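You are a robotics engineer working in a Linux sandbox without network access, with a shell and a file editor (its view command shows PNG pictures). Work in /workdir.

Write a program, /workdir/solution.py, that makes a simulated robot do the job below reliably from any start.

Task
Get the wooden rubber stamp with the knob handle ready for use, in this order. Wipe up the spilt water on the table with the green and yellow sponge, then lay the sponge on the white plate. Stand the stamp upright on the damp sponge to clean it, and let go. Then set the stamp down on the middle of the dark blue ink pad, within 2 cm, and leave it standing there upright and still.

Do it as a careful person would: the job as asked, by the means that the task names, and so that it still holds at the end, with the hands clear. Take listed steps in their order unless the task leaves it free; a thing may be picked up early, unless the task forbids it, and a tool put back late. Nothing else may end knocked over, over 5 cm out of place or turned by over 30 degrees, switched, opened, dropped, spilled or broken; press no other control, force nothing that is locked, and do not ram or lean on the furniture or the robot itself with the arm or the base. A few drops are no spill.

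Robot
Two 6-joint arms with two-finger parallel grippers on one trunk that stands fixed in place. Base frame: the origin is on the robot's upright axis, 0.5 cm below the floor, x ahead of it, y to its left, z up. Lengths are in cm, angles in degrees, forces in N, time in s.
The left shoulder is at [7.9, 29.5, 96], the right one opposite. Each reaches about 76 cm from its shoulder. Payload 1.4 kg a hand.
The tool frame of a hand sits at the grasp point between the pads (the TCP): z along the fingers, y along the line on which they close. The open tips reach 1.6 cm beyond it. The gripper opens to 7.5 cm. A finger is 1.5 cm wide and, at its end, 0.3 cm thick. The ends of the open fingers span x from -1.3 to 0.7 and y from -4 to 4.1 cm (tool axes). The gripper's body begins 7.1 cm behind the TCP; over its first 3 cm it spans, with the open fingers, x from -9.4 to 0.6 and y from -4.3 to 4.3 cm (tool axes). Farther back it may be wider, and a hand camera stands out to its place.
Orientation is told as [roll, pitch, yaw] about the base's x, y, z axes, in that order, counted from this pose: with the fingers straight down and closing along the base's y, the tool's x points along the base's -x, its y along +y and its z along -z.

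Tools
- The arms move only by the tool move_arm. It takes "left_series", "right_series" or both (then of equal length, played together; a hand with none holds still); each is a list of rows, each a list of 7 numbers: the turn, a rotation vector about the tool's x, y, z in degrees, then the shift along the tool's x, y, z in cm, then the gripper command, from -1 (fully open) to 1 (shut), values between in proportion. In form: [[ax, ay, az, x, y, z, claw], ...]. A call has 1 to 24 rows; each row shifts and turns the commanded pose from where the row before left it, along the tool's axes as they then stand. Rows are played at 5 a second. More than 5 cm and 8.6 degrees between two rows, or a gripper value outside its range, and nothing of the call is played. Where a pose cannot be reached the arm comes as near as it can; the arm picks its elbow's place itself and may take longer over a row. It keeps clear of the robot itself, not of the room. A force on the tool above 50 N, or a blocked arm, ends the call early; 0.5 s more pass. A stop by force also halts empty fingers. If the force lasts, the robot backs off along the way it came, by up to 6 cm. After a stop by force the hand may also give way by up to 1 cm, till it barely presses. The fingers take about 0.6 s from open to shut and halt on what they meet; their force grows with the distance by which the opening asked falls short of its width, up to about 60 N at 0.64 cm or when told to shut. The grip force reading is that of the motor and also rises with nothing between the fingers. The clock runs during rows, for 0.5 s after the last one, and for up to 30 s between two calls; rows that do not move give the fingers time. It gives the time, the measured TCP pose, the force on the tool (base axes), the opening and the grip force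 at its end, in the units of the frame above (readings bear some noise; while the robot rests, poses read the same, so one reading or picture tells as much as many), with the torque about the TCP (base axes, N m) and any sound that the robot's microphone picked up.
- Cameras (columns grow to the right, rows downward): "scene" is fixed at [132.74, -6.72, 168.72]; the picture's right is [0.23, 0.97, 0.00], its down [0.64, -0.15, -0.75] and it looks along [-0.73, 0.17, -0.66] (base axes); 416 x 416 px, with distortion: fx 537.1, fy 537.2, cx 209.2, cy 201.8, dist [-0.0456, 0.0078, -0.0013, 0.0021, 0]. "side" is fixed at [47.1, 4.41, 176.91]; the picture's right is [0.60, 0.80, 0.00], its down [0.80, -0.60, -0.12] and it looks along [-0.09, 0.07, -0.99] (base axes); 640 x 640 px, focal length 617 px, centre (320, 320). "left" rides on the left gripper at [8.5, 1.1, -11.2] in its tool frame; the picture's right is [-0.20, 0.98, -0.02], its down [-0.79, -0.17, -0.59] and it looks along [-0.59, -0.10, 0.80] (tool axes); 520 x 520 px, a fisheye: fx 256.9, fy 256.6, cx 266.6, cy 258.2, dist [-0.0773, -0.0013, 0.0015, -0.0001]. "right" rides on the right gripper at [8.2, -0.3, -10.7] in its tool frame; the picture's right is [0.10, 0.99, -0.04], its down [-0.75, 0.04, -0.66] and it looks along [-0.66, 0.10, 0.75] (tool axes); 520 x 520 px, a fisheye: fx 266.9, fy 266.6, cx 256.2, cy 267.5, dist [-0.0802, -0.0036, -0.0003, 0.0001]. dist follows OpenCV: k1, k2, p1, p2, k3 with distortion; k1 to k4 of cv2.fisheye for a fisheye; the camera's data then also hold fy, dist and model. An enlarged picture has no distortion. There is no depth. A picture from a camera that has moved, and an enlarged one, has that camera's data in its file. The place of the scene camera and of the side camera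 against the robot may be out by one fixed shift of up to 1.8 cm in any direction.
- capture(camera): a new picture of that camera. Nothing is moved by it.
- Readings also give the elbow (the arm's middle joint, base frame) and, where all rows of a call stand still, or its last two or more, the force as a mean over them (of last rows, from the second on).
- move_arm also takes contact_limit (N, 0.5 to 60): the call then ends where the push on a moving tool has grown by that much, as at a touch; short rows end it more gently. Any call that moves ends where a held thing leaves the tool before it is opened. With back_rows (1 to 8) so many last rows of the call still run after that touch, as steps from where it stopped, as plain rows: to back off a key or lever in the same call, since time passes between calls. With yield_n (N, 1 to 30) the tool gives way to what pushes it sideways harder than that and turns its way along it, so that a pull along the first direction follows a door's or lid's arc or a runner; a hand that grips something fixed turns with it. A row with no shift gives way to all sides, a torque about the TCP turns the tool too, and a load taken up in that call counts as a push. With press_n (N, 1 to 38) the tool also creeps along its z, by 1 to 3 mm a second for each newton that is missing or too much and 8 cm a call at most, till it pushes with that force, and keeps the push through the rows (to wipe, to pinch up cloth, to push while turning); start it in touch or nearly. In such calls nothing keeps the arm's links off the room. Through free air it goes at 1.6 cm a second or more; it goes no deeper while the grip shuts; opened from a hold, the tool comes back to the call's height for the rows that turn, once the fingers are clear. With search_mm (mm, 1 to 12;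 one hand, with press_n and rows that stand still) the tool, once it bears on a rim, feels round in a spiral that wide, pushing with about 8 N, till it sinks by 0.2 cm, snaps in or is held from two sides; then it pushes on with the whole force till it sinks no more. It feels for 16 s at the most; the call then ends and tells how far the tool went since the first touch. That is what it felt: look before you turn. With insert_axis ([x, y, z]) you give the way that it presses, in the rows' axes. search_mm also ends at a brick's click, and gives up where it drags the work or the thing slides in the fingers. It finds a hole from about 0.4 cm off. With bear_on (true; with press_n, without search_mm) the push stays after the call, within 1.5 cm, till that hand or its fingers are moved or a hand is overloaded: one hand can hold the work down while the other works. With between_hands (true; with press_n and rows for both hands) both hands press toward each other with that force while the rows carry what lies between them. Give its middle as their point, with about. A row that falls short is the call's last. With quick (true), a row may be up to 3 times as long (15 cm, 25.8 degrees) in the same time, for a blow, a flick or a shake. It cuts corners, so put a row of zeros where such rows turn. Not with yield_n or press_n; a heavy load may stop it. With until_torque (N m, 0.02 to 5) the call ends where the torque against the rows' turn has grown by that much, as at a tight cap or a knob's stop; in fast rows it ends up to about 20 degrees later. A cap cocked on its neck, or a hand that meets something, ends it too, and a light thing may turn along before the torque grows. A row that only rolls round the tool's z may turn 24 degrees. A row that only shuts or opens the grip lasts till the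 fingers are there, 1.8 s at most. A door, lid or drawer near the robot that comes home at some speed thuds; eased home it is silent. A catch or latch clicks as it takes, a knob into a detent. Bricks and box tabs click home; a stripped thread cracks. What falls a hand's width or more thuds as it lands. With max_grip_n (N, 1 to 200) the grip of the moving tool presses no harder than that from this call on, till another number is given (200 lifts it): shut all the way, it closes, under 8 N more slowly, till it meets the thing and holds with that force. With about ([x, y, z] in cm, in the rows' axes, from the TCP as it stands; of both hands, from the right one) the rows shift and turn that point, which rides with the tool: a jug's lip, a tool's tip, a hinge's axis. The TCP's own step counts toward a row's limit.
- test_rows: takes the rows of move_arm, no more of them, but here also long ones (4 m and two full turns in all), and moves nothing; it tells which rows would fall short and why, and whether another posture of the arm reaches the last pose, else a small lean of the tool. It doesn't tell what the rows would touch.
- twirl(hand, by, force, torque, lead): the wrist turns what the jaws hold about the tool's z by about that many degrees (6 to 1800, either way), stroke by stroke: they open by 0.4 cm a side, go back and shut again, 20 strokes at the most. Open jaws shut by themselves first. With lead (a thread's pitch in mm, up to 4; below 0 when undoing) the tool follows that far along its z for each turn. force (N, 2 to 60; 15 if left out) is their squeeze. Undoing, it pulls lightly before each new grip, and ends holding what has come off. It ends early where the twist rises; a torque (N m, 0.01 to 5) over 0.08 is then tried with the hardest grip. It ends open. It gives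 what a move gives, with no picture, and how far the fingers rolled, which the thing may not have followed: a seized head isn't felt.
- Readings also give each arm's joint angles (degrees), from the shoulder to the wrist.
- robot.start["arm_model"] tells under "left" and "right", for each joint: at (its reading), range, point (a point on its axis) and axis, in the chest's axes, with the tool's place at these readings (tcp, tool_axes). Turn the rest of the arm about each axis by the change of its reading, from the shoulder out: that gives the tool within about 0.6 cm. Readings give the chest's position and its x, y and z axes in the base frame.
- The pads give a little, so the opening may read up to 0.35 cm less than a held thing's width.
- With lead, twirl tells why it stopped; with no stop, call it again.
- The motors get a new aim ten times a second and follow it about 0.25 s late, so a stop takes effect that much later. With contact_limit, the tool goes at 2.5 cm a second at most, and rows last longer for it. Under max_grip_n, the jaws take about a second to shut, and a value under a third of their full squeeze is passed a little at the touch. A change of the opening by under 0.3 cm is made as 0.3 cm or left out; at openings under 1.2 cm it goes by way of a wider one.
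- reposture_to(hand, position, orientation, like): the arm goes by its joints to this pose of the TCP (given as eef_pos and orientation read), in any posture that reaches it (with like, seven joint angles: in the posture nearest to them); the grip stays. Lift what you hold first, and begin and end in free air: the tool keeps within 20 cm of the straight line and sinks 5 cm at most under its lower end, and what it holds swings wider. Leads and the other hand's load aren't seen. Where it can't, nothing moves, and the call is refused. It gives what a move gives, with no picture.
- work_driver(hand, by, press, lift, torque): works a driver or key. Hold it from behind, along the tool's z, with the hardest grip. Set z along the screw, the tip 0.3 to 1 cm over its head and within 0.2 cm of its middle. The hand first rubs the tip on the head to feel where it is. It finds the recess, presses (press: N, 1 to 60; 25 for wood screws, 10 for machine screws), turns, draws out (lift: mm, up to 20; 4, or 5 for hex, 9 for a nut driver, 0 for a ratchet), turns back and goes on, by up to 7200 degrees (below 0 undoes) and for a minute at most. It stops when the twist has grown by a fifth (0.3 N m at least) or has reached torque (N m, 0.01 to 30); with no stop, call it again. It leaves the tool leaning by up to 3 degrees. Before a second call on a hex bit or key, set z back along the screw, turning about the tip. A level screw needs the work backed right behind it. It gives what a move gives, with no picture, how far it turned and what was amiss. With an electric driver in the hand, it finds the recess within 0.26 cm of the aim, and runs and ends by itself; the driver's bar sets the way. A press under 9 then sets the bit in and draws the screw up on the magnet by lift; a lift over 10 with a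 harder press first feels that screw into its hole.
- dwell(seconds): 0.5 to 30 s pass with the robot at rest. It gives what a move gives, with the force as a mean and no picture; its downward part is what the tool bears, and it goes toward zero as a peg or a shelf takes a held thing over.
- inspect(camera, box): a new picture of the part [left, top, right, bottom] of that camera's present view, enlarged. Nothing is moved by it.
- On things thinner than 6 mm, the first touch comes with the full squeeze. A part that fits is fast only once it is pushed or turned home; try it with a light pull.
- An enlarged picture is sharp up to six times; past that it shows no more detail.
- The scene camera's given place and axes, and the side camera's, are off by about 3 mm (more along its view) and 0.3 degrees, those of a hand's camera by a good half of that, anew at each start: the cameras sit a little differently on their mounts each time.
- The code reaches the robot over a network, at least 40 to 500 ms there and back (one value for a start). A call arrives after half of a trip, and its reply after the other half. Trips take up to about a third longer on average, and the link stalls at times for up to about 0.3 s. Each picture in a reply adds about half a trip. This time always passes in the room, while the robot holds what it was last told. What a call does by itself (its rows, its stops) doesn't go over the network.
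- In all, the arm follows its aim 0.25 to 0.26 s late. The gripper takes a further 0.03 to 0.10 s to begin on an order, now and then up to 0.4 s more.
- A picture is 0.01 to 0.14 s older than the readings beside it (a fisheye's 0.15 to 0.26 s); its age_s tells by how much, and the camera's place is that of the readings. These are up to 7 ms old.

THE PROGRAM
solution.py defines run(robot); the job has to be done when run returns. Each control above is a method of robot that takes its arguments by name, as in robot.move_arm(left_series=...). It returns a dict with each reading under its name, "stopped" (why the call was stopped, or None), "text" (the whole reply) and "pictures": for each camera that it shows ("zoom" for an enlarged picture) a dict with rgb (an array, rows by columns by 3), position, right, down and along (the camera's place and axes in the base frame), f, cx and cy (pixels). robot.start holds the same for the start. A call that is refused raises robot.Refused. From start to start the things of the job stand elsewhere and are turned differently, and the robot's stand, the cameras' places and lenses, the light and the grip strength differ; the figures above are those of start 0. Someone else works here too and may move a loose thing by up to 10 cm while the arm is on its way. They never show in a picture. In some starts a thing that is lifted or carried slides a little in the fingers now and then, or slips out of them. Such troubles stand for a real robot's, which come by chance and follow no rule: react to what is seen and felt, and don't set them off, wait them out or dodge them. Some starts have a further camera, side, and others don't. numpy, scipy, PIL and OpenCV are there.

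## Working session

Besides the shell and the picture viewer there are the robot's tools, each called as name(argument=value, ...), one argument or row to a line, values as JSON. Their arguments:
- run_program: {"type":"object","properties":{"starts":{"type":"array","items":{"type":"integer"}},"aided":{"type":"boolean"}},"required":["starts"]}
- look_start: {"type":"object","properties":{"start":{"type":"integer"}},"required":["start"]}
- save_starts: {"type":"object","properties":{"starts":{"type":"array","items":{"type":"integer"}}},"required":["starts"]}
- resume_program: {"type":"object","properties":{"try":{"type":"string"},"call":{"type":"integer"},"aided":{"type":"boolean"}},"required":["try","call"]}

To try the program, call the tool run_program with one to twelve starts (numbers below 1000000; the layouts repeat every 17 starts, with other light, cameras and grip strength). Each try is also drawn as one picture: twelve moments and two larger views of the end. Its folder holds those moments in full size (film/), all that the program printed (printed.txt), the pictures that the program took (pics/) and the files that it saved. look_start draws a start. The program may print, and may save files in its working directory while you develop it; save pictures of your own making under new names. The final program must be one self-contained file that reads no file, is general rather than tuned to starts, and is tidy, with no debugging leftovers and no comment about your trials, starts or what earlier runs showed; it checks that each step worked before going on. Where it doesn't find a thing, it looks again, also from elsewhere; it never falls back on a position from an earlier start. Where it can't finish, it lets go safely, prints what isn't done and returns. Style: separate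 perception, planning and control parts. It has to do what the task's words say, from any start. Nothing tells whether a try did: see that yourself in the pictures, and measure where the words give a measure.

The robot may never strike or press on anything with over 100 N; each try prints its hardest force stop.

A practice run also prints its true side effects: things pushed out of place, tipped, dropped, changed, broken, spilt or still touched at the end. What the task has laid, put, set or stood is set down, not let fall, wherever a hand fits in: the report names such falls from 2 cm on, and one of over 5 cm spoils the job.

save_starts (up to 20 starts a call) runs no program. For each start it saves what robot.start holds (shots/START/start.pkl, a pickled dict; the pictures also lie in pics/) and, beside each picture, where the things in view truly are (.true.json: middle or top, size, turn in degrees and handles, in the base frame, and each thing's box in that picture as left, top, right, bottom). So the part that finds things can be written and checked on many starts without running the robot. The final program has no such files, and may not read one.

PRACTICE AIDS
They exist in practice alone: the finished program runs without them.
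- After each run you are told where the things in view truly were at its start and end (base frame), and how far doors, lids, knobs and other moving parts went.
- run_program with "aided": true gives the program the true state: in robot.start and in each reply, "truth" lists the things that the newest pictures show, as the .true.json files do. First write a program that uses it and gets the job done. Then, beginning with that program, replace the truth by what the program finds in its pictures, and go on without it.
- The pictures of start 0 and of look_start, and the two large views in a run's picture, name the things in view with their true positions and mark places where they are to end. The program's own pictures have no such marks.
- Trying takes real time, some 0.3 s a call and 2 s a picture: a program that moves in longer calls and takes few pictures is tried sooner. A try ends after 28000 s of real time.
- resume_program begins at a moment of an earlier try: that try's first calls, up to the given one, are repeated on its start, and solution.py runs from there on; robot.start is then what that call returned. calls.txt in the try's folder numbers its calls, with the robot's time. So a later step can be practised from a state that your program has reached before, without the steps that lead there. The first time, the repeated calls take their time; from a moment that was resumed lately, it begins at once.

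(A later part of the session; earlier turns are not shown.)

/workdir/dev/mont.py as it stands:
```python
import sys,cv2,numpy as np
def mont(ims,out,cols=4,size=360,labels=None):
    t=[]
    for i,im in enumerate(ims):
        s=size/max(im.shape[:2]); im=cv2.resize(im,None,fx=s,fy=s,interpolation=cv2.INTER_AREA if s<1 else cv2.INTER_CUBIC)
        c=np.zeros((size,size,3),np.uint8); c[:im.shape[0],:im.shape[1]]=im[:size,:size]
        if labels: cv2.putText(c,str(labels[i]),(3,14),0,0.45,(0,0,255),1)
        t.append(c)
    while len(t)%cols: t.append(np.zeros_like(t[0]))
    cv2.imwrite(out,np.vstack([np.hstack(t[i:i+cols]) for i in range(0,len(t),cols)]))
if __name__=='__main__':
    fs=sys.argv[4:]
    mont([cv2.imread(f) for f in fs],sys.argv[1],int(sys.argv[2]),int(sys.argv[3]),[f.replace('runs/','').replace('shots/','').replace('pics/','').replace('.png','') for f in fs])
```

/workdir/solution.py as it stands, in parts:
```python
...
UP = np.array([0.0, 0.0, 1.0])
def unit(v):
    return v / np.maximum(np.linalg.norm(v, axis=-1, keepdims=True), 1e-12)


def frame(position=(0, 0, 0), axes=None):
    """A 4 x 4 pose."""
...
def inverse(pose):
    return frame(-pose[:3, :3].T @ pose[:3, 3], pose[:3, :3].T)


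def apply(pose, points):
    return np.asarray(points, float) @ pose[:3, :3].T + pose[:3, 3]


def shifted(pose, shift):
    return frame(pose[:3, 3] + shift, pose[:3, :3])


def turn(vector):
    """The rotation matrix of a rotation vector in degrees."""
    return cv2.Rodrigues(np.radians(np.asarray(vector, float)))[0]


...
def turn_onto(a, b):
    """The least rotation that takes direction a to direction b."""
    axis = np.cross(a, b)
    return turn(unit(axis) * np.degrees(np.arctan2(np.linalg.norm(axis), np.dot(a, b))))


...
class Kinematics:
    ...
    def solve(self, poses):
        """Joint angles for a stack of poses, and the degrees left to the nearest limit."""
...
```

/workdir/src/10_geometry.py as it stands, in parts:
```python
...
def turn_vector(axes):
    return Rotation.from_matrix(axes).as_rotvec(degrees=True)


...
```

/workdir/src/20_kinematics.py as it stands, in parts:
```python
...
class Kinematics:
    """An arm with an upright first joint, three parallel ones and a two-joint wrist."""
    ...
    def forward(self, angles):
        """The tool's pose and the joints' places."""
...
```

View /workdir/pics/m.png

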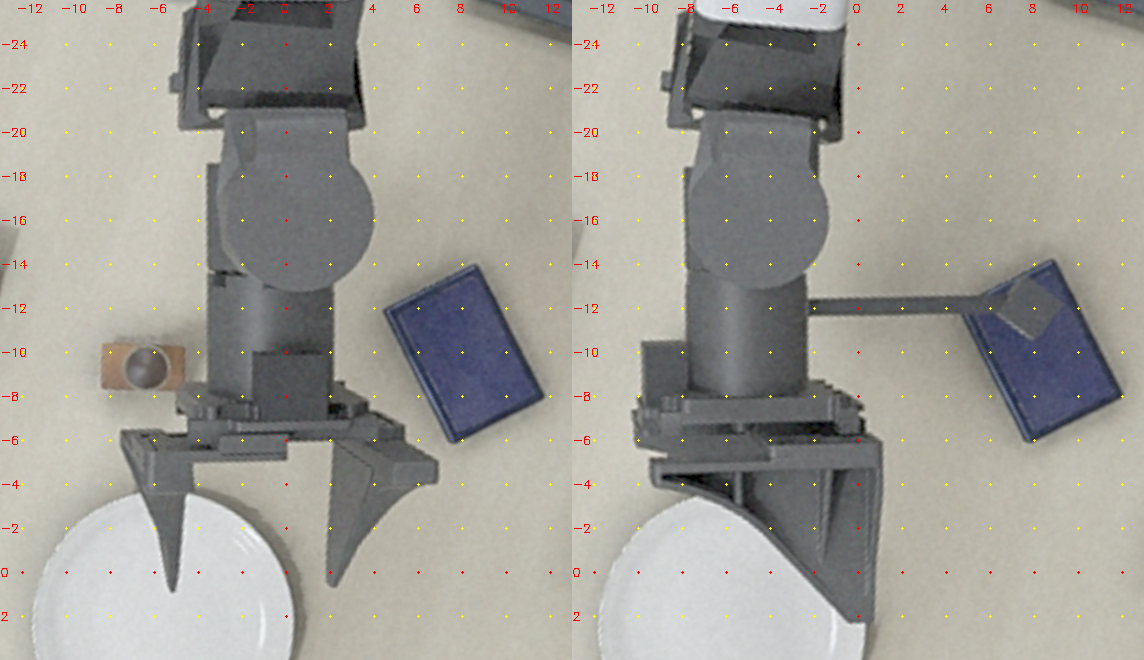

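```bash
cd /workdir
cat > src/00_head.py <<'EOF'
"""Wipe up the water, lay the sponge on the plate, clean the stamp on it and ink it.

Lengths are in cm and angles in degrees. Poses are 4 x 4 matrices in the base frame.

Perception finds the things by colour and fits their outlines in all cameras at once, which
also tells where the hand truly is. Planning picks hands, grasps and paths that are within
reach and clear. Control carries them out, looking again before and after every step.
"""

from functools import lru_cache
from itertools import product

import cv2
import numpy as np
from scipy.spatial import ConvexHull
from scipy.spatial.transform import Rotation


EOF
cat > src/12_shapes.py <<'EOF'
class Solid:
    """A convex body."""

    def __init__(self, *rings, colour=None):
        hull = ConvexHull(np.vstack(rings))
        self.points = hull.points[hull.vertices]
        self.faces = np.unique(hull.equations.round(5), axis=0)
        self.colour = colour

    def distance(self, points):
        """A lower bound on the points' distance from the body; below 0 inside."""
        return (points @ self.faces[:, :3].T + self.faces[:, 3]).max(-1)

    def hides(self, eye, points, margin):
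        """Which of the points the body, grown by margin, hides from the eye."""
        start = self.faces[:, :3] @ eye + self.faces[:, 3] - margin
        slope = (points - eye) @ self.faces[:, :3].T + 1e-9
        crossing = -start / slope
        enters = np.where(slope < 0, crossing, 0).max(1)
        leaves = np.where(slope > 0, crossing, 1).min(1)
        return enters < leaves

    def outline(self, eye, spacing):
        """Points along the outline seen from the eye, with its direction at each."""
        along = unit(self.points.mean(0) - eye)
        rays = (self.points - eye) @ turn_onto(along, UP).T
        flat = rays[:, :2] / rays[:, 2:]
        corners = self.points[cv2.convexHull(np.float32(1e3 * flat), returnPoints=False)[:, 0]]
        sides = np.roll(corners, -1, 0) - corners
        ends = np.r_[0, np.cumsum(np.linalg.norm(sides, axis=1))]
        marks = np.arange(spacing / 2, ends[-1], spacing)
        side = np.searchsorted(ends, marks) - 1
        direction = unit(sides[side])
        return corners[side] + direction * (marks - ends[side])[:, None], direction


def ring(radius, z, count=16):
    angles = np.arange(count) * 2 * np.pi / count
    return np.column_stack([radius * np.cos(angles), radius * np.sin(angles), np.full(count, z)])


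def rounded(length, width, radius, z):
    """The rim of a rectangle with round corners."""
    arc = ring(radius, z, 12)[:4] + [length / 2 - radius, width / 2 - radius, 0]
    return np.vstack([arc * [a, b, 1] for a, b in product((1, -1), repeat=2)])


def grid(xs, ys, zs):
    return np.array(list(product(xs, ys, zs)), float)


# ----------------------------------------------------------------------------
# Shapes. A thing's frame sits in the middle of its underside, x along its length.
# ----------------------------------------------------------------------------

SPONGE_SIZE = np.array([9.5, 6.5, 3.2])
PAD_HEIGHT = 1.4
PLATE_RADIUS, PLATE_HEIGHT, PLATE_WELL = 8.6, 1.95, 0.6
KNOB_RADIUS, KNOB_HEIGHT, STAMP_HEIGHT = 1.5, 6.0, 7.9
TABLE_HEIGHT = 76.0  # nominal; it is measured at each start

SHAPES = {
    "sponge": [
        Solid(rounded(9.5, 6.5, 0.9, 2.45), rounded(9.5, 6.5, 0.9, 3.0),
              rounded(9.2, 6.2, 0.8, 3.2), colour="green"),
        Solid(rounded(9.2, 6.2, 0.8, 0), rounded(9.5, 6.5, 0.9, 0.2),
              rounded(9.5, 6.5, 0.9, 2.45), colour="yellow")],
    "plate": [
        Solid(ring(5, 0), ring(PLATE_RADIUS, PLATE_HEIGHT - 0.1, 72), colour="white")],
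    "pad": [
        Solid(rounded(9.8, 6.8, 0.2, 0), rounded(10, 7, 0.3, 0.2), rounded(10, 7, 0.3, 0.9),
              rounded(8.8, 5.8, 0.1, PAD_HEIGHT), colour="navy")],
    "stamp": [
        Solid(rounded(5, 2.6, 0.05, 0), rounded(5.4, 3, 0.15, 0.55), rounded(5.4, 3, 0.15, 2.15),
              colour="brown"),
        Solid(ring(0.8, 2.2), ring(0.6, 4.1), colour="dark"),
        Solid(ring(0.6, 4.1), ring(KNOB_RADIUS, KNOB_HEIGHT), ring(1.3, 7.4),
              [[0, 0, STAMP_HEIGHT]], colour="dark")],
}


@lru_cache(None)
def gripper_shape(opening):
    """The fingers' ends, their roots, the body and the motor, in the tool frame."""
    h = opening / 2
    knuckle = grid((-6, 0.6), (h, h + 2), [-3.5])
    end = np.vstack([grid((-0.9, 0.6), (h, h + 0.35), [1.6]), knuckle])
    root = np.vstack([grid((-9.4, 0.6), (h, h + 3.5), (-4.7, -7)), knuckle])
    return [Solid(end), Solid(end * [1, -1, 1]), Solid(root), Solid(root * [1, -1, 1]),
            Solid(grid((-9.6, 0.6), (-4.5, 4.5), (-5.7, -10.5))),
            Solid(grid((-7.6, -1.2), (-3.2, 3.2), (-10, -21)))]


def link_shape(a, b, radius):
    """A prism round the line from a to b."""
    way = unit(b - a)
    rim = ring(radius, 0, 6) @ turn_onto(UP, way).T
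    return Solid(rim + a - 0.7 * radius * way, rim + b + 0.7 * radius * way)


EOF
cat > src/14_pictures.py <<'EOF'
# ----------------------------------------------------------------------------
# Perception: pictures and colours
# ----------------------------------------------------------------------------

# A tone is (light, red, blue): logarithms of a colour, taken against the table's colour.
TONE = np.array([[1 / 3, 1 / 3, 1 / 3], [1, -1, 0], [-0.5, -0.5, 1]], np.float32)

# For each colour: the test on a tone, and how the tone changes on entering it.
COLOURS = {
    "green": (lambda light, red, blue: red < -0.25, (-0.2, -1, 0)),
    "yellow": (lambda light, red, blue: (blue < -0.28) & (abs(red - 0.04) < 0.15), (0, 0, -1)),
    "navy": (lambda light, red, blue: (blue > 0.3) & (light < -0.4), (-0.5, 0, 0.7)),
    "brown": (lambda light, red, blue: (red > 0.12) & (red > -0.3 * blue) & (light < -0.15),
              (-0.3, 1.5, -0.3)),
    "dark": (lambda light, red, blue: (light < -0.6) & (red > -0.05), (-1, 0, 0)),
    "white": (lambda light, red, blue: (blue > 0.05) & (light > -0.6), (1.5, 0, 3)),
}


def has_colour(colour, tone):
    return COLOURS[colour][0](*np.moveaxis(tone, -1, 0))


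def blur(image, sigma):
    return cv2.GaussianBlur(np.float32(image), (0, 0), sigma)


def disc(radius):
    return cv2.getStructuringElement(cv2.MORPH_ELLIPSE, (2 * int(round(radius)) + 1,) * 2)


class Estimate:
    """An uncertain pose and size, relative to a parent.

    spread and change hold a shift, a rotation vector and a relative growth.
    """

    def __init__(self, pose, parent=None, **spread):
        self.size = 1.0
        self.reset(pose, parent, **spread)

    def reset(self, pose, parent, shift=0, swing=0, growth=0):
        self.prior, self.parent, self.change = pose, parent, np.zeros(7)
        self.spread = np.r_[np.ones(3) * shift, np.ones(3) * swing, growth]

    def settle(self, **spread):
        """Takes the present value as the prior of the next fit."""
        self.size = self.scale
        self.reset(self.local, self.parent, **spread)

    @property
    def local(self):
        return frame(self.prior[:3, 3] + self.change[:3],
                     turn(self.change[3:6]) @ self.prior[:3, :3])

    @property
    def pose(self):
        return self.parent.pose @ self.local if self.parent else self.local

    @property
    def scale(self):
        return self.size * (1 + self.change[6])

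    def chain(self):
        return [self] + (self.parent.chain() if self.parent else [])


class Thing(Estimate):
    def __init__(self, name):
        super().__init__(np.eye(4))
        self.name, self.parts = name, SHAPES[name]

    @property
    def points(self):
        return np.vstack([part.points for part in self.parts]) * self.scale


def camera_pose(data):
    axes = np.column_stack([data["right"], data["down"], data["along"]])
    return frame(data["position"], Rotation.from_matrix(axes).as_matrix())


class Picture:
    """A picture with its lens and the estimate of its camera's pose."""

    def __init__(self, data, camera, wood=None):
        self.rgb = np.float32(data["rgb"])
        self.camera, self.wood = camera, wood
        self.focal = np.array([data["f"], data.get("fy", data["f"])])
        self.centre = np.array([data["cx"], data["cy"]]) - 0.5
        self.fisheye = data.get("model") == "fisheye"
        self.dist = np.asarray(data.get("dist", np.zeros(5)), float)

    @property
    def eye(self):
        return self.camera.pose[:3, 3]

    def pixels(self, points):
        x, y, z = np.moveaxis(apply(inverse(self.camera.pose), points), -1, 0)
        if self.fisheye:
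            radius = np.maximum(np.hypot(x, y), 1e-9)
            angle = np.minimum(np.arctan2(radius, z), 1.9)
            gain = angle * np.polyval([*self.dist[3::-1], 1], angle ** 2) / radius
            flat = [x * gain, y * gain]
        else:
            x, y = x / np.maximum(z, 0.1), y / np.maximum(z, 0.1)
            square = np.minimum(x * x + y * y, 1.5)
            k1, k2, p1, p2, k3 = self.dist
            gain = np.polyval([k3, k2, k1, 1], square) + 2 * (p1 * y + p2 * x)
            flat = [x * gain + p2 * square, y * gain + p1 * square]
        return np.stack(flat, -1) * self.focal + self.centre

    def rays(self, pixels):
        """Directions in the camera's axes."""
        flat = (np.reshape(pixels, (-1, 1, 2)) - self.centre) / self.focal
        lens = cv2.fisheye if self.fisheye else cv2
        flat = lens.undistortPoints(flat, np.eye(3), self.dist)[:, 0]
        return unit(np.column_stack([flat, np.ones(len(flat))]))

    def covers(self, pixels):
        size = np.array(self.rgb.shape[1::-1])
        inside = np.all((pixels > 1) & (pixels < size - 2), -1)
        if self.fisheye:
            inside &= np.linalg.norm(pixels - self.centre, axis=-1) < 0.47 * size[0]
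        return inside

    def colours(self, pixels):
        """The colours at a two-dimensional array of pixels."""
        return cv2.remap(self.rgb, np.float32(pixels), None, cv2.INTER_LINEAR,
                         borderMode=cv2.BORDER_REPLICATE)

    def tones(self, colours):
        return np.log((colours + 6) / (self.wood + 6)) @ TONE.T

    def density(self, point):
        """Pixels to a cm at that point."""
        return self.focal[0] / np.linalg.norm(point - self.eye)

    def learn_wood(self, points):
        """Takes the table's colour from points that mostly lie on bare table."""
        pixels = self.pixels(points)
        pixels = pixels[self.covers(pixels)]
        colours = self.colours(pixels[None])[0] if len(pixels) > 20 else self.rgb.reshape(-1, 3)
        colours = colours[colours.sum(1) >= 0.6 * np.percentile(colours.sum(1), 85)]
        blue = np.log(colours + 6) @ TONE[2]
        self.wood = np.median(colours[blue <= np.percentile(blue, 25) + 0.05], 0)


class Chart:
    """A level grid of square cells; rows run along x and columns along y."""

    def __init__(self, low, high, cell):
        self.low, self.cell = np.array(low[:2], float), cell
        axes = [np.arange(a, b, cell) for a, b in zip(low[:2], high[:2])]
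        self.places = np.stack(np.meshgrid(*axes, indexing="ij"), -1)

    def points(self, z):
        return np.dstack([self.places, np.full(self.places.shape[:2], z)])

    def tones(self, picture, z):
        """The picture laid onto the plane at height z, and which cells it covers."""
        pixels = picture.pixels(self.points(z))
        return picture.tones(picture.colours(pixels)), picture.covers(pixels)

    def read(self, layer, points):
        cells = np.round((np.asarray(points)[..., :2] - self.low) / self.cell).astype(int)
        cells = np.clip(cells, 0, np.array(layer.shape[:2]) - 1)
        return layer[cells[..., 0], cells[..., 1]]


# ----------------------------------------------------------------------------
# Perception: outlines and fitting
# ----------------------------------------------------------------------------

class Edges:
    """The pieces of a thing's outline found in one picture.

    screens are (solid, pose, margin) that may hide it; reach is the search range in cm.
    """

    def __init__(self, picture, thing, screens, reach):
        self.picture, self.thing = picture, thing
        pose, eye = thing.pose, picture.eye
        self.density = picture.density(pose[:3, 3])
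        own_eye = apply(inverse(pose), eye) / thing.scale
        points, normals = [np.zeros((0, 3))], [np.zeros((0, 3))]
        self.whole = self.expected = 0
        for part in thing.parts:
            marks, ways = part.outline(own_eye, 0.3 if thing.name == "stamp" else 0.6)
            places = apply(pose, marks * thing.scale)
            shown = picture.covers(picture.pixels(places))
            for other in thing.parts:
                if other is not part and part.colour != "green":
                    shown &= ~other.hides(own_eye, 2 * marks - own_eye, 0.15)
            self.whole += len(marks)
            for solid, where, margin in screens:
                back = inverse(where)
                shown &= ~solid.hides(apply(back, eye), apply(back, places), margin)
            self.expected += shown.sum()
            if shown.any():
                middle = apply(pose, part.points.mean(0) * thing.scale)
                found, planes = self._search(places[shown], ways[shown] @ pose[:3, :3].T,
                                             middle, part.colour, reach)
                points.append(marks[shown][found])
                normals.append(planes[found])
        self.points, self.normals = np.vstack(points), np.vstack(normals)
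        self.noise = np.hypot(0.03, 0.35 / self.density)

    def _search(self, places, ways, middle, colour, reach):
        """Looks across the outline for the edge; gives the planes through it and the eye."""
        picture = self.picture
        pixels = picture.pixels(places)
        along = unit(picture.pixels(places + 0.05 * ways) - pixels)
        out = along[:, ::-1] * [1, -1]
        out *= np.sign(np.sum(out * (pixels - picture.pixels(middle)), 1))[:, None]
        step = max(0.6, self.density / 30)
        count = int(max(reach * self.density, 2.5) / step) + 4
        offsets = np.arange(-count, count + 1) * step
        line = pixels[:, None] + out[:, None] * offsets[:, None]
        colours = np.mean([picture.colours(line + k * step * along[:, None])
                           for k in (-1.5, 0, 1.5)], 0)
        tones = picture.tones(colours)
        level = tones @ COLOURS[colour][1]
        rise = level[:, 2:-6] - level[:, 6:-2]
        nearness = 1 - 0.4 * abs(offsets[4:-4]) / offsets[-5]
        best = np.argmax(rise * has_colour(colour, tones[:, :-8]) * nearness, 1)
        rows = np.arange(len(best))
        window = colours[rows[:, None], best[:, None] + np.arange(9)]
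        contrast = window[:, 0] - window[:, -1]
        share = (np.einsum("nkc,nc->nk", window - window[:, -1:], contrast)
                 / (np.sum(contrast ** 2, 1)[:, None] + 1))
        edge = pixels + out * (offsets[best] + (share.clip(0, 1).sum(1) - 0.5) * step)[:, None]
        found = ((level[rows, best] - level[rows, best + 8] > 0.2)
                 & has_colour(colour, tones[rows, best]) & picture.covers(edge)
                 & (best > 0) & (best < rise.shape[1] - 1))
        return found, unit(np.cross(picture.rays(edge), picture.rays(edge + along)))

    def misses(self):
        """How far, in cm, the model's outline lies from each edge."""
        view = inverse(self.picture.camera.pose) @ self.thing.pose
        return np.sum(apply(view, self.points * self.thing.scale) * self.normals, 1)

    def matched(self):
        return int(np.sum(abs(self.misses()) < 0.06 + 2 * self.noise))


def agreement(edges):
    """The share of the outline in view that lies on edges in the pictures."""
    return sum(e.matched() for e in edges) / (sum(e.expected for e in edges) + 8)


def adjust(edges, slack, only=None):
    """Moves the estimates so that the outlines fit the edges: robust Gauss-Newton steps."""
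    edges = [e for e in edges if len(e.points) > 3]
    users = {}
    for index, e in enumerate(edges):
        for node in e.thing.chain() + e.picture.camera.chain():
            if only is None or node in only:
                users.setdefault(node, set()).add(index)
    unknowns = [(node, k) for node in users for k in np.flatnonzero(node.spread)]
    if not unknowns:
        return
    ends = np.cumsum([0] + [len(e.points) for e in edges])
    noise = np.concatenate([np.full(len(e.points), e.noise) for e in edges])
    misses = np.concatenate([e.misses() for e in edges])
    slopes = np.zeros((len(misses), len(unknowns)))
    for column, (node, k) in enumerate(unknowns):
        node.change[k] += 1e-3 * node.spread[k]
        for index in users[node]:
            rows = slice(ends[index], ends[index + 1])
            slopes[rows, column] = (edges[index].misses() - misses[rows]) / 1e-3
        node.change[k] -= 1e-3 * node.spread[k]
    drift = np.array([node.change[k] / node.spread[k] for node, k in unknowns])
    step = np.zeros(len(unknowns))
    for width in (slack, slack / 2, slack / 4, slack / 8):
        outlying = (misses + slopes @ step) / (1.5 * noise + width)
        weighted = slopes.T / ((2 * noise) ** 2 * (1 + outlying ** 2))
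        step = np.linalg.solve(weighted @ slopes + np.eye(len(step)), -weighted @ misses - drift)
    for (node, k), value in zip(unknowns, step):
        node.change[k] += value * node.spread[k]


def fit(pairs, screens, reaches, only=None):
    """Fits (picture, thing) pairs over narrowing search ranges; gives the last edges."""
    for reach in reaches:
        edges = [Edges(picture, thing, screens(picture, thing), reach) for picture, thing in pairs]
        adjust(edges, reach, only)
    return edges


EOF
cat > dev/lib.py <<'EOF'
import pickle, json, glob, os, sys, time
for _f in sorted(glob.glob('/workdir/src/*.py')): exec(compile(open(_f).read(),_f,'exec'))
from mont import mont
np.set_printoptions(precision=2,suppress=True,linewidth=170)
NAMES={'sponge':'sponge','plate':'side plate','pad':'ink pad','stamp':'rubber stamp'}
def starts(): return sorted(int(d) for d in os.listdir('/workdir/shots'))
def load(i):
    s=pickle.load(open(f'/workdir/shots/{i}/start.pkl','rb')); t={}
    for f in glob.glob(f'/workdir/shots/{i}/pics/*.true.json'):
        for o in json.load(open(f))['things']: t.setdefault(o['name'],o)
    return s,t
def true_poses(t):
    z=t['ink pad']['foot_top_z'][0]; out={}
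    for n,k in NAMES.items():
        o=t[k]
        if n=='sponge':
            c=np.array(o['corners'])[:,:2]; a=c[1]-c[0]+c[2]-c[3]; b=c[2]-c[1]+c[3]-c[0]; d=a if np.linalg.norm(a)>np.linalg.norm(b) else b; yaw=np.degrees(np.arctan2(d[1],d[0]))
        else: yaw=o['yaw']
        out[n]=level([*o['centre'][:2],z],yaw)
    return out
def rpose(r,h): return frame(r[h+'_eef_pos'],Rotation.from_euler('xyz',r[h+'_orientation'],degrees=True).as_matrix()@np.diag([-1.,1,-1]))
def overlay(pic,edges,S=2,extra=()):
    im=cv2.resize(pic.rgb[:,:,::-1].astype(np.uint8),None,fx=S,fy=S,interpolation=cv2.INTER_CUBIC)
    def dots(P,col):
        for u in pic.pixels(P): cv2.circle(im,tuple(int(round((v+.5)*S*16-8)) for v in np.clip(u,-5000,5000)),14,col,-1,cv2.LINE_AA,4)
    for e in edges:
        if e.picture is not pic: continue
        T=e.thing.pose
        for part in e.thing.parts: dots(apply(T,part.outline(apply(inverse(T),pic.eye)/e.thing.scale,0.3 if e.thing.name=='stamp' else 0.6)[0]*e.thing.scale),(255,0,255))
        if len(e.points):
            ok=abs(e.misses())<0.06+2*e.noise; P=apply(T,e.points*e.thing.scale); dots(P[ok],(0,255,0)); dots(P[~ok],(0,0,255))
    for s,T,m in extra: dots(apply(T,s.outline(apply(inverse(T),pic.eye),0.5)[0]),(255,255,0))
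    return im
EOF
cat > dev/t1.py <<'EOF'
from lib import *
s,t=load(0); TP=true_poses(t); z=TP['pad'][2,3]
log=pickle.load(open('/workdir/runs/002_start0/log.pkl','rb'))
table=Estimate(frame([0,0,z]))
things={}
for n in NAMES:
    things[n]=Thing(n); things[n].reset(shifted(TP[n],[0,0,-z]),table,shift=[.05,.05,0],swing=[0,0,2],growth=0.03)
rig=Estimate(np.eye(4),shift=1)
cams={c:Estimate(camera_pose(s['pictures'][c]),rig,shift=.3,swing=.3) for c in ('scene','side')}
zone=grid(range(30,70),range(-20,30),[z]); P={}
for c in cams: P[c]=Picture(s['pictures'][c],cams[c]); P[c].learn_wood(zone)
none=lambda p,t:[]
E=fit([(p,t) for p in P.values() for t in things.values()],none,[2,1,.5,.3])
print(rig.change,[c.change for c in cams.values()],[(e.thing.name,e.matched(),e.expected,round(e.thing.scale,3)) for e in E])
Z=[(Picture(log[k]['pictures']['zoom'],cams[c],P[c].wood),things[n]) for k,c,n in ((1,'scene','sponge'),(2,'scene','stamp'),(3,'scene','plate'),(4,'scene','pad'),(7,'side','sponge'),(8,'side','stamp'),(9,'side','pad'))]
t0=time.time();E=fit(Z+[(P['side'],things['plate'])],none,[.5,.3,.2]);print(time.time()-t0)
print(rig.change,[c.change for c in cams.values()])
for e in E: print(e.thing.name,e.matched(),e.expected,round(e.thing.scale,3),e.thing.change,e.misses().std())
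mont([overlay(e.picture,E) for e in E],'/workdir/pics/m.png',4,400)
EOF
cd dev; python3 t1.py
```

```text
[0.79 0.53 0.06 0.   0.   0.   0.  ] [array([-0.09,  0.02,  0.04, -0.  ,  0.11, -0.05,  0.  ]), array([ 0.16,  0.02, -0.03,  0.15, -0.14, -0.03,  0.  ])] [('sponge', 83, np.int64(84), np.float64(1.0)), ('plate', 90, np.int64(90), np.float64(0.979)), ('pad', 59, np.int64(59), np.float64(0.989)), ('stamp', 93, np.int64(101), np.float64(0.994)), ('sponge', 52, np.int64(52), np.float64(1.0)), ('plate', 90, np.int64(90), np.float64(0.979)), ('pad', 57, np.int64(58), np.float64(0.989)), ('stamp', 52, np.int64(56), np.float64(0.994))]
0.043366432189941406
[0.75 0.44 0.02 0.   0.   0.   0.  ] [array([-0.17, -0.09,  0.02,  0.11,  0.06, -0.09,  0.  ]), array([ 0.23,  0.13, -0.02,  0.15, -0.13, -0.07,  0.  ])]
sponge 84 84 1.0 [ 0.01 -0.01  0.    0.    0.   -0.01 -0.  ] 0.028178071457964537
stamp 93 101 0.99 [ 0.04  0.02  0.    0.    0.   -0.57 -0.01] 0.05665697513451854
plate 90 90 0.98 [-0.01 -0.04  0.    0.    0.   -0.2  -0.02] 0.01981617577915085
pad 43 59 0.99 [-0.04  0.03  0.    0.    0.   -0.5  -0.01] 0.07303632911923345
sponge 52 52 1.0 [ 0.01 -0.01  0.    0.    0.   -0.01 -0.  ] 0.018985273586969737
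stamp 55 56 0.99 [ 0.04  0.02  0.    0.    0.   -0.57 -0.01] 0.02508825969375638
pad 58 58 0.99 [-0.04  0.03  0.    0.    0.   -0.5  -0.01] 0.018751531232724526
plate 90 90 0.98 [-0.01 -0.04  0.    0.    0.   -0.2  -0.02] 0.036494184773125354
```

View /workdir/pics/m.png

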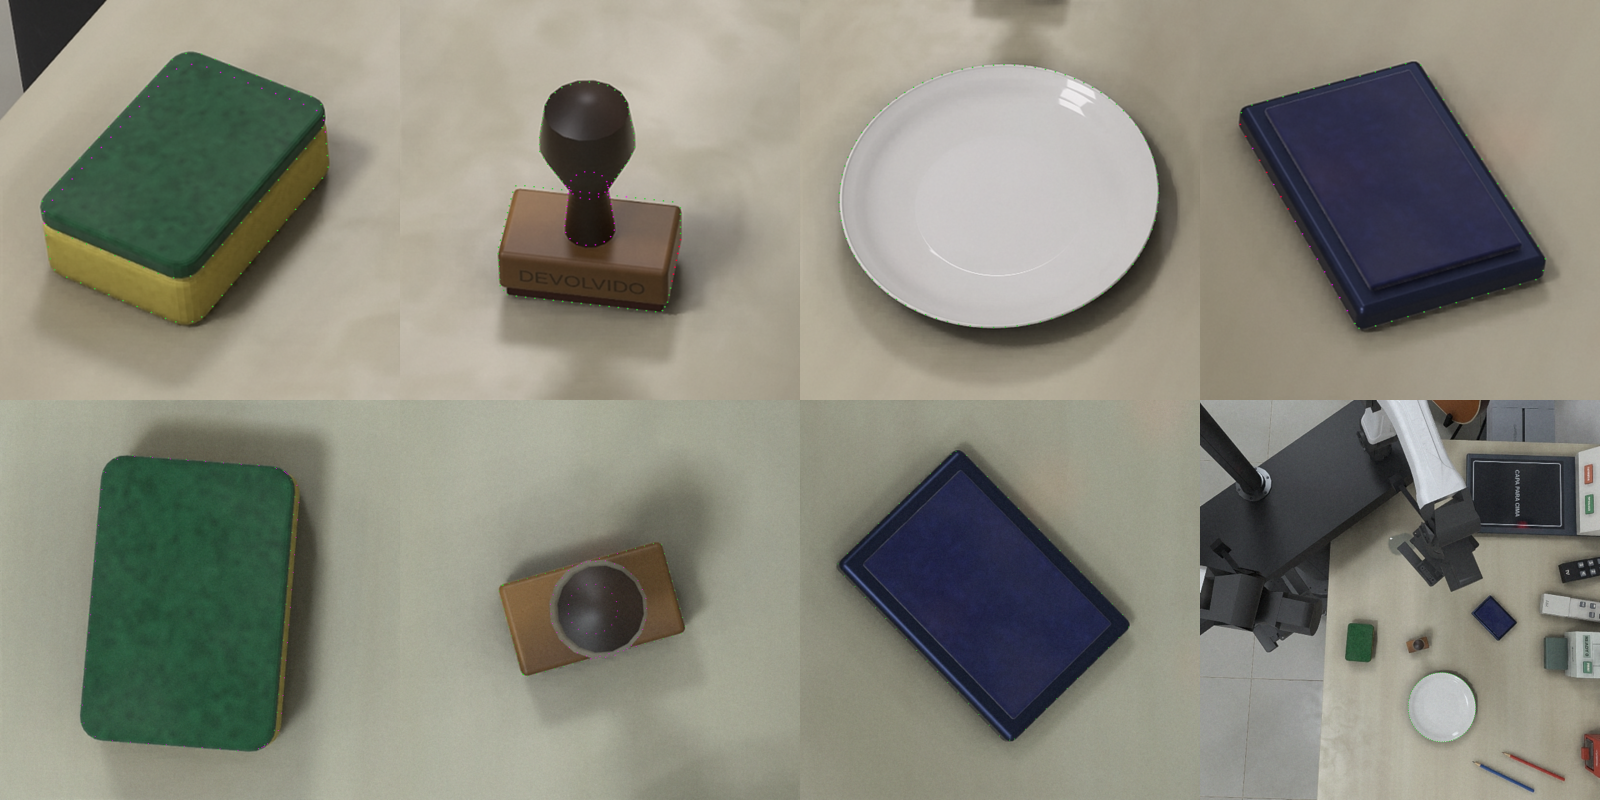

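```bash
cd /workdir; python3 - <<'EOF'
p='src/12_shapes.py'; s=open(p).read()
s=s.replace("rounded(9.8, 6.8, 0.2, 0), rounded(10, 7, 0.3, 0.2), rounded(10, 7, 0.3, 0.9)","rounded(9.5, 6.5, 0.2, 0), rounded(10, 7, 0.3, 0.3), rounded(10, 7, 0.3, 0.8)")
s=s.replace("rounded(5.4, 3, 0.15, 0.55), rounded(5.4, 3, 0.15, 2.15)","rounded(5.4, 3, 0.15, 0.55), rounded(5.4, 3, 0.15, 2.05)")
open(p,'w').write(s)
EOF
cat > dev/t2.py <<'EOF'
from lib import *
def handfit(r,h,pic,t,K):
    TP=true_poses(t); z=TP['pad'][2,3]; things={}
    for n in NAMES:
        things[n]=Thing(n); things[n].reset(TP[n],None,shift=[.04,.04,0],swing=[0,0,.5],growth=0.02 if n=='plate' else 0)
    T=rpose(r,h); hand=Estimate(T,shift=1,swing=4); cam=Estimate(inverse(T)@campose(pic),hand)
    P=Picture(pic,cam); c=np.array([TP[n][:3,3] for n in TP]); w=np.random.dirichlet([.5]*4,2000); P.learn_wood(w@c)
    scr=lambda p,t:[(s,hand.pose,0.3) for s in gripper_shape(round(r[h+'_opening'],1))]+[(s,o.pose,0.2) for o in things.values() if o is not t and o.name!='plate' for s in o.parts]
    E=fit([(P,t) for t in things.values()],scr,[3,3,2,1,.5,.3,.3])
    q=np.array(r[h+'_joint angles'])[K.JOINTS]
    J=np.array([np.r_[(K.forward(q+d)[0]-K.forward(q)[0])[:3,3],turn_vector(K.forward(q+d)[0][:3,:3]@K.forward(q)[0][:3,:3].T)] for d in np.eye(6)*.1]).T*10
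    print(h[0],T[:3,3].round(0),'dp',hand.change[:3],'dr',hand.change[3:6].round(1),'dq',np.linalg.solve(J,hand.change[:6]).round(1),'agree %.2f'%agreement(E),sum(e.matched() for e in E))
    return overlay(P,E,2,scr(P,None)[:6])
campose=camera_pose
s,t=load(0); K={h:Kinematics(s['arm_model'][h],frame(s['chest position'])) for h in ('left','right')}
ims=[]
for h,r,p in pickle.load(open('/workdir/runs/005_start0/log.pkl','rb'))[1:]:
    ims.append(handfit(r,h,p[h],t,K[h]))
mont([ims[k] for k in (2,4,7,8,9,21)],'/workdir/pics/m.png',3,520)
for i in range(1,19):
    s,t=load(i); K={h:Kinematics(s['arm_model'][h],frame(s['chest position'])) for h in ('left','right')}
    for h in ['left']: print(i,end=' '); handfit(s,h,s['pictures'][h],t,K[h])
EOF
cd dev; python3 t2.py
```

```text
r [ 30. -35.  98.] dp [-0.15 -0.18  0.45] dr [ 2.  -0.4 -0.6] dq [-1.7 -0.3 -0.8  1.1 -2.  -1.1] agree 0.90 237
l [ 35.  25. 100.] dp [-0.38  0.24 -0.23] dr [1.4 3.6 4. ] dq [-0.1  2.6 -2.3  3.3  1.3  3.7] agree 0.93 226
l [35. 20. 90.] dp [-0.08  0.74 -0.06] dr [2.3 2.8 3.8] dq [-1.   2.6 -2.7  3.5  1.2  2.9] agree 0.88 64
l [38. 10. 90.] dp [-0.05  0.97 -0.72] dr [2.  3.2 3.8] dq [-1.1  2.4 -2.1  3.4  1.   2.6] agree 0.91 210
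l [41. -2. 86.] dp [ 0.03  1.27 -0.68] dr [2.7 3.2 4.2] dq [-1.1  2.4 -3.1  4.9  1.   3. ] agree 0.94 200
l [41. -2. 91.] dp [ 0.03  1.21 -1.24] dr [1.8 4.4 3.6] dq [-1.3  2.  -2.   4.5  0.1  2.8] agree 0.95 243
l [50.  9. 92.] dp [-0.11  0.62 -0.66] dr [1.2 3.7 3.7] dq [-0.7  3.6 -5.3  5.6  0.6  3. ] agree 0.97 298
l [50.  9. 91.] dp [ 0.16  0.64 -1.3 ] dr [-0.1  4.5  3.3] dq [-1.   3.  -3.5  4.7  0.1  3.1] agree 0.93 266
l [62.  4. 93.] dp [-0.37  0.55 -1.22] dr [-0.1  5.   1. ] dq [-0.8  2.4 -4.3  6.4 -1.3  1.8] agree 0.86 88
l [55. 27. 89.] dp [-0.11 -0.29 -0.62] dr [-0.2  4.3  4. ] dq [ 0.5  4.2 -6.5  6.7  1.4  4.3] agree 0.87 218
l [45. 20. 92.] dp [-0.01  0.42 -0.08] dr [2.  2.9 3.8] dq [-0.4  3.6 -5.3  5.   1.2  3.4] agree 0.95 161
l [45. 20. 92.] dp [-0.14  0.48  0.12] dr [3.3 3.6 4.2] dq [-0.1  4.9 -7.4  7.1  1.8  4.1] agree 0.94 149
l [45. 20. 92.] dp [ 0.32  0.24 -0.24] dr [1.9 3.7 3.6] dq [-0.1  4.3 -6.3  5.9  1.3  3.5] agree 0.95 246
l [33. 18. 85.] dp [ 0.7  -0.67 -0.91] dr [4.  2.4 1.7] dq [ 1.7  6.  -5.5  3.3  2.7  3.4] agree 0.00 0
l [33. 18. 85.] dp [-0.02  0.83 -0.87] dr [0.6 3.8 4. ] dq [-1.7  3.2 -2.   2.7  0.2  2.6] agree 0.89 214
l [45. 15. 92.] dp [ 0.41  0.62 -0.38] dr [2.3 3.2 3.8] dq [-0.4  3.7 -5.2  5.3  1.4  3.4] agree 0.94 189
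l [ 60.  10. 105.] dp [0. 0. 0.] dr [0. 0. 0.] dq [-0. -0. -0.  0. -0. -0.] agree 0.00 0
l [ 60.  10. 106.] dp [ 1.48  0.31 -2.45] dr [-1.9  5.6  1. ] dq [-0.9  2.8 -3.5  5.4 -0.   4.2] agree 0.94 128
l [ 60.  10. 104.] dp [0. 0. 0.] dr [0. 0. 0.] dq [-0. -0. -0.  0. -0. -0.] agree 0.00 0
l [30. 32. 98.] dp [-0.55 -0.41  0.02] dr [1.  2.  4.1] dq [ 0.8  0.6 -0.3  1.7  1.2  4.9] agree 0.89 148
r [ 35. -10.  90.] dp [-0.48  0.06  0.04] dr [ 1.   0.8 -1.2] dq [-0.2 -0.7  1.  -0.2 -1.3  1. ] agree 0.91 85
r [41. -2. 86.] dp [-0.11 -0.13  0.14] dr [ 1.6  1.5 -0.9] dq [-0.9 -0.2  0.5  0.1 -2.2  0.1] agree 0.96 205
r [41. -2. 88.] dp [-0.38 -0.3  -0.14] dr [1.  1.4 0.3] dq [-0.7 -0.5  1.   0.  -1.9 -0. ] agree 0.93 240
r [50.  9. 92.] dp [-0.3  -0.46 -0.22] dr [0.7 1.6 0.9] dq [-0.8 -0.7  1.3  0.2 -2.3 -0.1] agree 0.97 234
r [60. -0. 92.] dp [-0.35 -0.16 -0.29] dr [0.8 1.2 1.1] dq [-0.5 -0.4  0.9  0.1 -2.1 -0.1] agree 0.82 174
1 l [29. 17. 99.] dp [-0.12  0.23 -0.2 ] dr [0.2 1.3 0.5] dq [-0.6  0.6 -0.   0.6 -0.3 -0. ] agree 0.85 160
2 l [33. 22. 95.] dp [-0.1   0.46  0.07] dr [-0.6 -0.3 -5. ] dq [-0.4 -0.7  0.6 -0.4 -0.6 -5.4] agree 0.87 184
3 l [32. 23. 96.] dp [0.11 0.09 0.02] dr [-1.6  1.7 -0.7] dq [-1.1  1.4 -1.4  1.3 -1.9 -1.9] agree 0.88 158
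4 l [33. 22. 98.] dp [-0.42 -0.22  0.2 ] dr [-5.1 -0.6 -0.6] dq [-1.8 -2.5  2.5 -1.9 -4.7 -2.4] agree 0.82 117
5 l [33. 22. 95.] dp [-0.04  0.17  0.13] dr [ 0.5 -0.1  2.4] dq [-0.3 -0.3  0.   0.3  0.5  2.1] agree 0.95 222
6 l [34. 20. 97.] dp [-0.02  0.34 -0.1 ] dr [ 2.   0.7 -0.2] dq [ 0.3  0.9 -0.8  1.2  1.8  0.1] agree 0.90 234
7 l [ 29.  16. 100.] dp [-0.09  1.27  0.31] dr [ 1.6  5.1 -1.4] dq [-2.4  3.6 -3.9  5.7 -0.9 -3.8] agree 0.90 260
8 l [35. 18. 97.] dp [ 0.    0.01 -0.31] dr [-0.2 -0.9  1.4] dq [-0.1 -1.   1.8 -1.8  0.1  1.3] agree 0.96 234
9 l [30. 14. 96.] dp [-0.26 -0.01 -0.15] dr [-0.3 -0.6 -1.6] dq [ 0.4 -1.   1.4 -1.1  0.  -1.1] agree 0.78 59
10 l [ 29.  17. 101.] dp [-0.04  0.15  0.04] dr [0.  1.5 0.9] dq [-0.7  1.  -0.9  1.3 -0.6  0.2] agree 0.93 267
11 l [36. 24. 96.] dp [0.37 0.25 0.19] dr [ 1.  -1.3  3.8] dq [-0.4 -0.4 -0.1 -0.5  1.2  3.4] agree 0.89 211
12 l [30. 30. 96.] dp [-0.02  0.02  0.29] dr [-0.6  0.   1.4] dq [-0.6 -0.1 -0.6  0.7 -0.6  0.7] agree 0.90 249
13 l [ 32.  23. 100.] dp [0.13 0.42 0.24] dr [-0.1  0.8 -1. ] dq [-0.8  0.9 -1.4  1.3 -0.3 -1.8] agree 0.95 196
14 l [35. 19. 96.] dp [-0.3   1.05  0.21] dr [ 0.8  3.4 -1.1] dq [-1.5  1.9 -2.4  3.9 -0.4 -2.6] agree 0.78 163
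15 l [34. 20. 95.] dp [-0.18  0.28  0.08] dr [-1.4  0.8 -1.3] dq [-0.9 -0.2  0.2  0.3 -1.5 -2.3] agree 0.85 138
16 l [33. 22. 99.] dp [-0.41  0.06  0.06] dr [-0.4  2.2  3.3] dq [-0.8  0.8 -0.7  1.9 -0.9  2.4] agree 0.88 234
17 l [33. 22. 96.] dp [-0.16  0.51 -0.44] dr [2.1 2.2 4.2] dq [-0.6  1.7 -0.6  1.6  1.6  3.7] agree 0.90 123
18 l [32. 23. 98.] dp [-0.19  0.15  0.18] dr [-0.3  1.4  0.8] dq [-0.6  0.7 -0.9  1.5 -0.6  0.2] agree 0.91 231
```

View /workdir/pics/m.png

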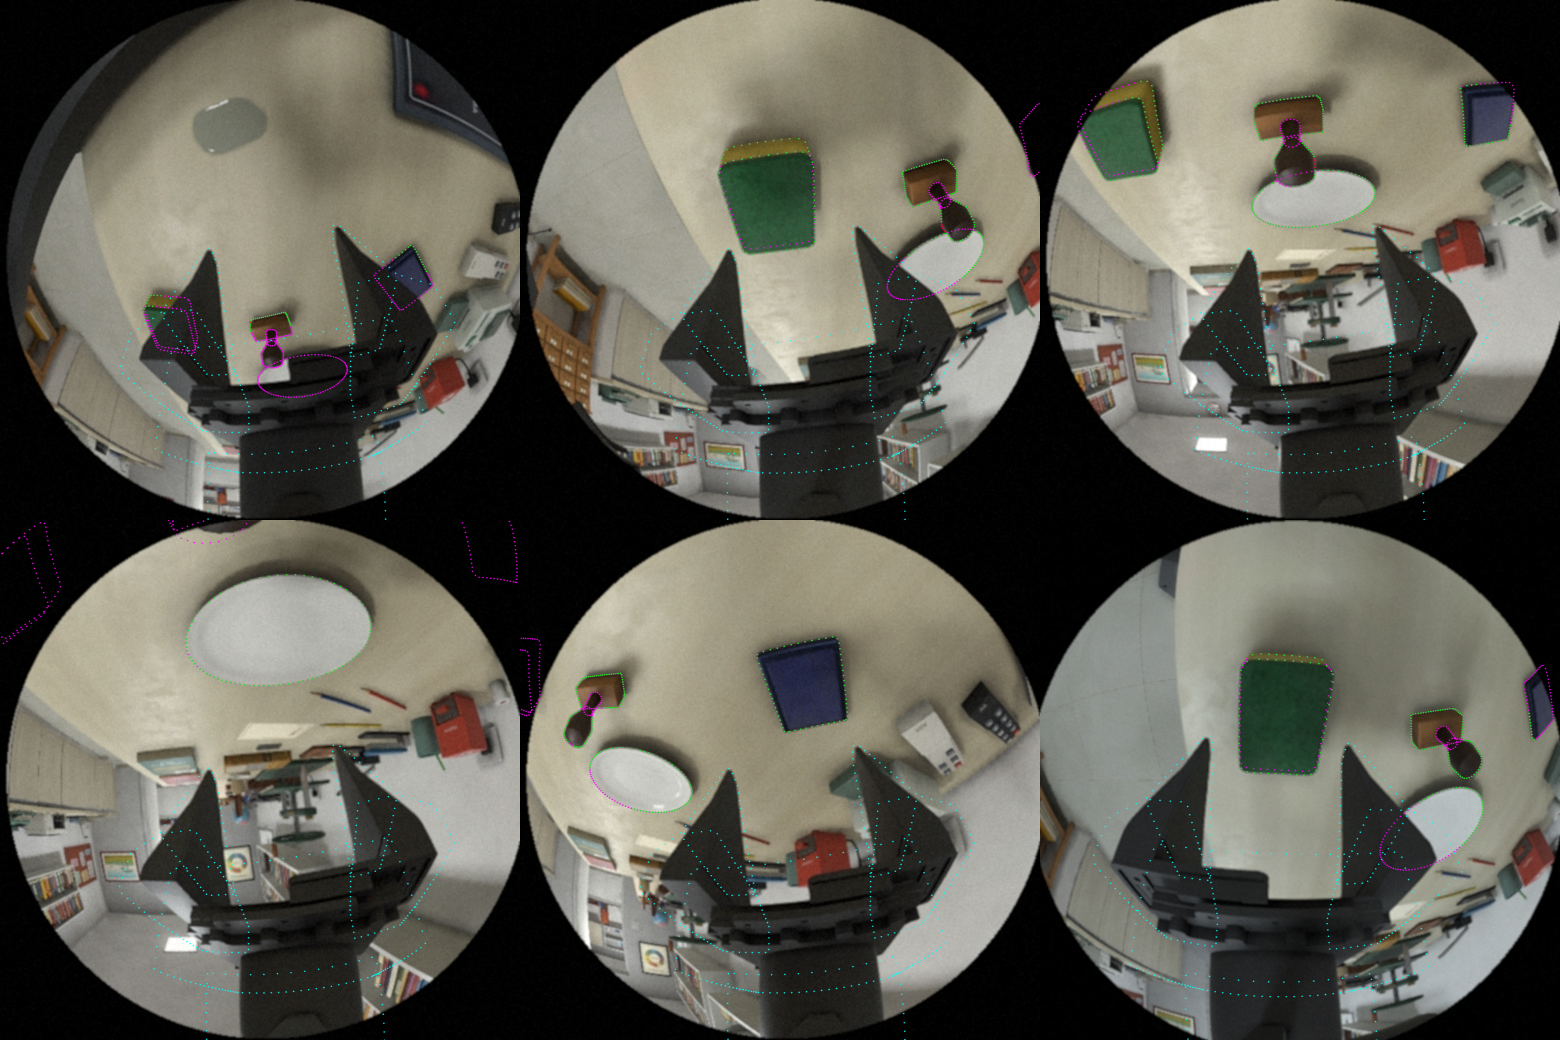

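```bash
cd /workdir/dev; cat > t3.py <<'EOF'
src=open('t2.py').read().split("mont([")[0].replace("    print(h[0]","    if sum(e.matched() for e in E)>60: D.append((h,q,T,J,hand.change[:6].copy()))\n    0 and print(h[0]").replace("def handfit","D=[]\ndef handfit")
exec(src)
def feats(h,q,T,J,kind):
    F=[J*[1,1,1,2.5,2.5,2.5]]
    if 't' in kind: F.append(np.vstack([T[:3,:3],np.zeros((3,3))])*1.0)
    if 'b' in kind: F.append(np.vstack([np.eye(3),np.zeros((3,3))])*1.0)
    if 'r' in kind: F.append(np.vstack([np.zeros((3,3)),T[:3,:3]])*2.0)
    if 'a' in kind:
        R=turn(K[h].axes[0]*q[0]); F.append(np.vstack([R,np.zeros((3,3))])*1.0)
    if 'w' in kind: F.append(np.vstack([np.zeros((3,3)),J[3:,3:]])*2.0)
    if 's' in kind:
        pl=K[h].forward(q)[1]; c=(pl[5]+pl[3])/2
        F.append(np.array([J[:,k]*(np.cross((c if k<3 else pl[5]+T[:3,2]*4)-pl[k],-UP)@J[3:,k])/L for k,L in ((1,40),(2,25),(3,10),(4,8))]).T)
    return np.hstack(F)
for kind in ['','t','b','a','w','ts','ws','tbs','tbas','tbsw','tbswr','tbaswr']:
    A=[feats(h,q,T,J,kind) for h,q,T,J,e in D if h=='left']; Y=[e for h,q,T,J,e in D if h=='left']; w=1/np.array([.1,.1,.1,.3,.3,.3]); R=[]
    for k in range(len(A)):
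        a=np.vstack([A[j]*w[:,None] for j in range(len(A)) if j!=k]); y=np.hstack([Y[j]*w for j in range(len(A)) if j!=k])
        x=np.linalg.solve(a.T@a+np.eye(a.shape[1]),a.T@y); R.append(Y[k]-A[k]@x)
    print(kind,np.sqrt(np.mean(np.square(R),0)),np.abs(R).max(0), x.round(1) if kind in('ws','tbsw') else '')
EOF
python3 t3.py
```

```text
 [0.32 0.43 0.34 0.42 0.74 0.69] [0.57 0.87 0.59 1.2  1.78 2.56] 
t [0.37 0.45 0.35 0.42 0.75 0.69] [0.72 0.86 0.66 1.22 1.8  2.56] 
b [0.23 0.15 0.12 0.3  0.66 0.63] [0.6  0.38 0.22 0.77 2.12 2.32] 
a [0.27 0.46 0.14 0.32 0.7  0.66] [0.65 0.96 0.36 1.   2.11 2.49] 
w [0.37 0.47 0.37 0.37 0.7  0.67] [0.99 0.83 0.9  1.12 2.06 2.54] 
ts [0.28 0.43 0.19 0.58 0.72 0.69] [0.45 0.87 0.37 1.44 1.83 2.57] 
ws [0.32 0.45 0.22 0.5  0.64 0.67] [0.9  0.88 0.38 1.33 1.95 2.53] [ 0.   3.9 -2.4  1.3  1.   1.4  0.3 -0.7  0.1 -1.5 -0.4  1.1 -0.2]
tbs [0.2  0.15 0.16 0.28 0.51 0.63] [0.49 0.34 0.46 0.93 1.68 2.33] 
tbas [0.22 0.12 0.16 0.28 0.53 0.63] [0.56 0.25 0.44 0.93 1.7  2.32] 
tbsw [0.22 0.15 0.17 0.28 0.5  0.63] [0.52 0.35 0.48 0.92 1.68 2.32] [ 0.6 -0.9  0.1  1.5  0.4  1.1  0.  -0.2  0.   1.8  0.4 -0.6  0.1  0.2  0.8  0.2  0.2  0.7 -0.1]
tbswr [0.22 0.15 0.17 0.31 0.54 0.63] [0.52 0.35 0.48 1.05 1.72 2.31] 
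tbaswr [0.23 0.13 0.16 0.3  0.57 0.63] [0.54 0.27 0.45 1.04 1.75 2.31] 
```

```bash
cd /workdir/dev; cat > t4.py <<'EOF'
from lib import *
ims=[]
for i,c in ((3,'side'),(16,'scene'),(3,'scene'),(10,'scene')):
    s,t=load(i); TP=true_poses(t); z=TP['pad'][2,3]; things={}
    for n in NAMES:
        things[n]=Thing(n); things[n].reset(TP[n],None,shift=[.04,.04,0],swing=[0,0,.5],growth=0.02 if n=='plate' else 0)
    P=Picture(s['pictures'][c],Estimate(camera_pose(s['pictures'][c]),shift=1,swing=.3)); P.learn_wood(grid(range(30,70),range(-20,30),[z]))
    E=fit([(P,t) for t in things.values()],lambda p,t:[],[2,1,.5,.3])
    im=cv2.resize(((P.rgb[:,:,::-1]/255)**.6*255).astype(np.uint8),(760,760)); S=760/P.rgb.shape[0]
    B=grid((-10,13),(-40,40),(83,89)); u=((P.pixels(B)+.5)*S).astype(int)
    for a in range(8):
        for b in (1,2,4):
            if not a&b: cv2.line(im,tuple(u[a]),tuple(u[a|b]),(0,255,0))
    ims.append(im[:400] if (i,c)!=(3,'scene') else im[180:580])
cv2.imwrite('/workdir/pics/m.png',np.vstack([np.hstack(ims[:2]),np.hstack(ims[2:])]))
ims=[];lab=[]
for i in (6,7,10,11,14,15):
  s,t=load(i); TP=true_poses(t); z=TP['pad'][2,3]
  for c in ('scene','side','left'):
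    P=Picture(s['pictures'][c],Estimate(camera_pose(s['pictures'][c]))); P.learn_wood(grid(range(30,70),range(-20,30),[z]))
    ch=Chart([12,-30],[80,38],.25); T,cov=ch.tones(P,z); T=blur(T,1.2); w=T[...,2]-T[...,1]
    ims.append(cv2.applyColorMap(np.clip(128+w*600,0,255).astype(np.uint8),cv2.COLORMAP_JET)); lab.append(f'{i}{c}')
mont(ims,'/workdir/pics/m2.png',6,256,lab)
EOF
python3 t4.py
```

```text
(no output)
```

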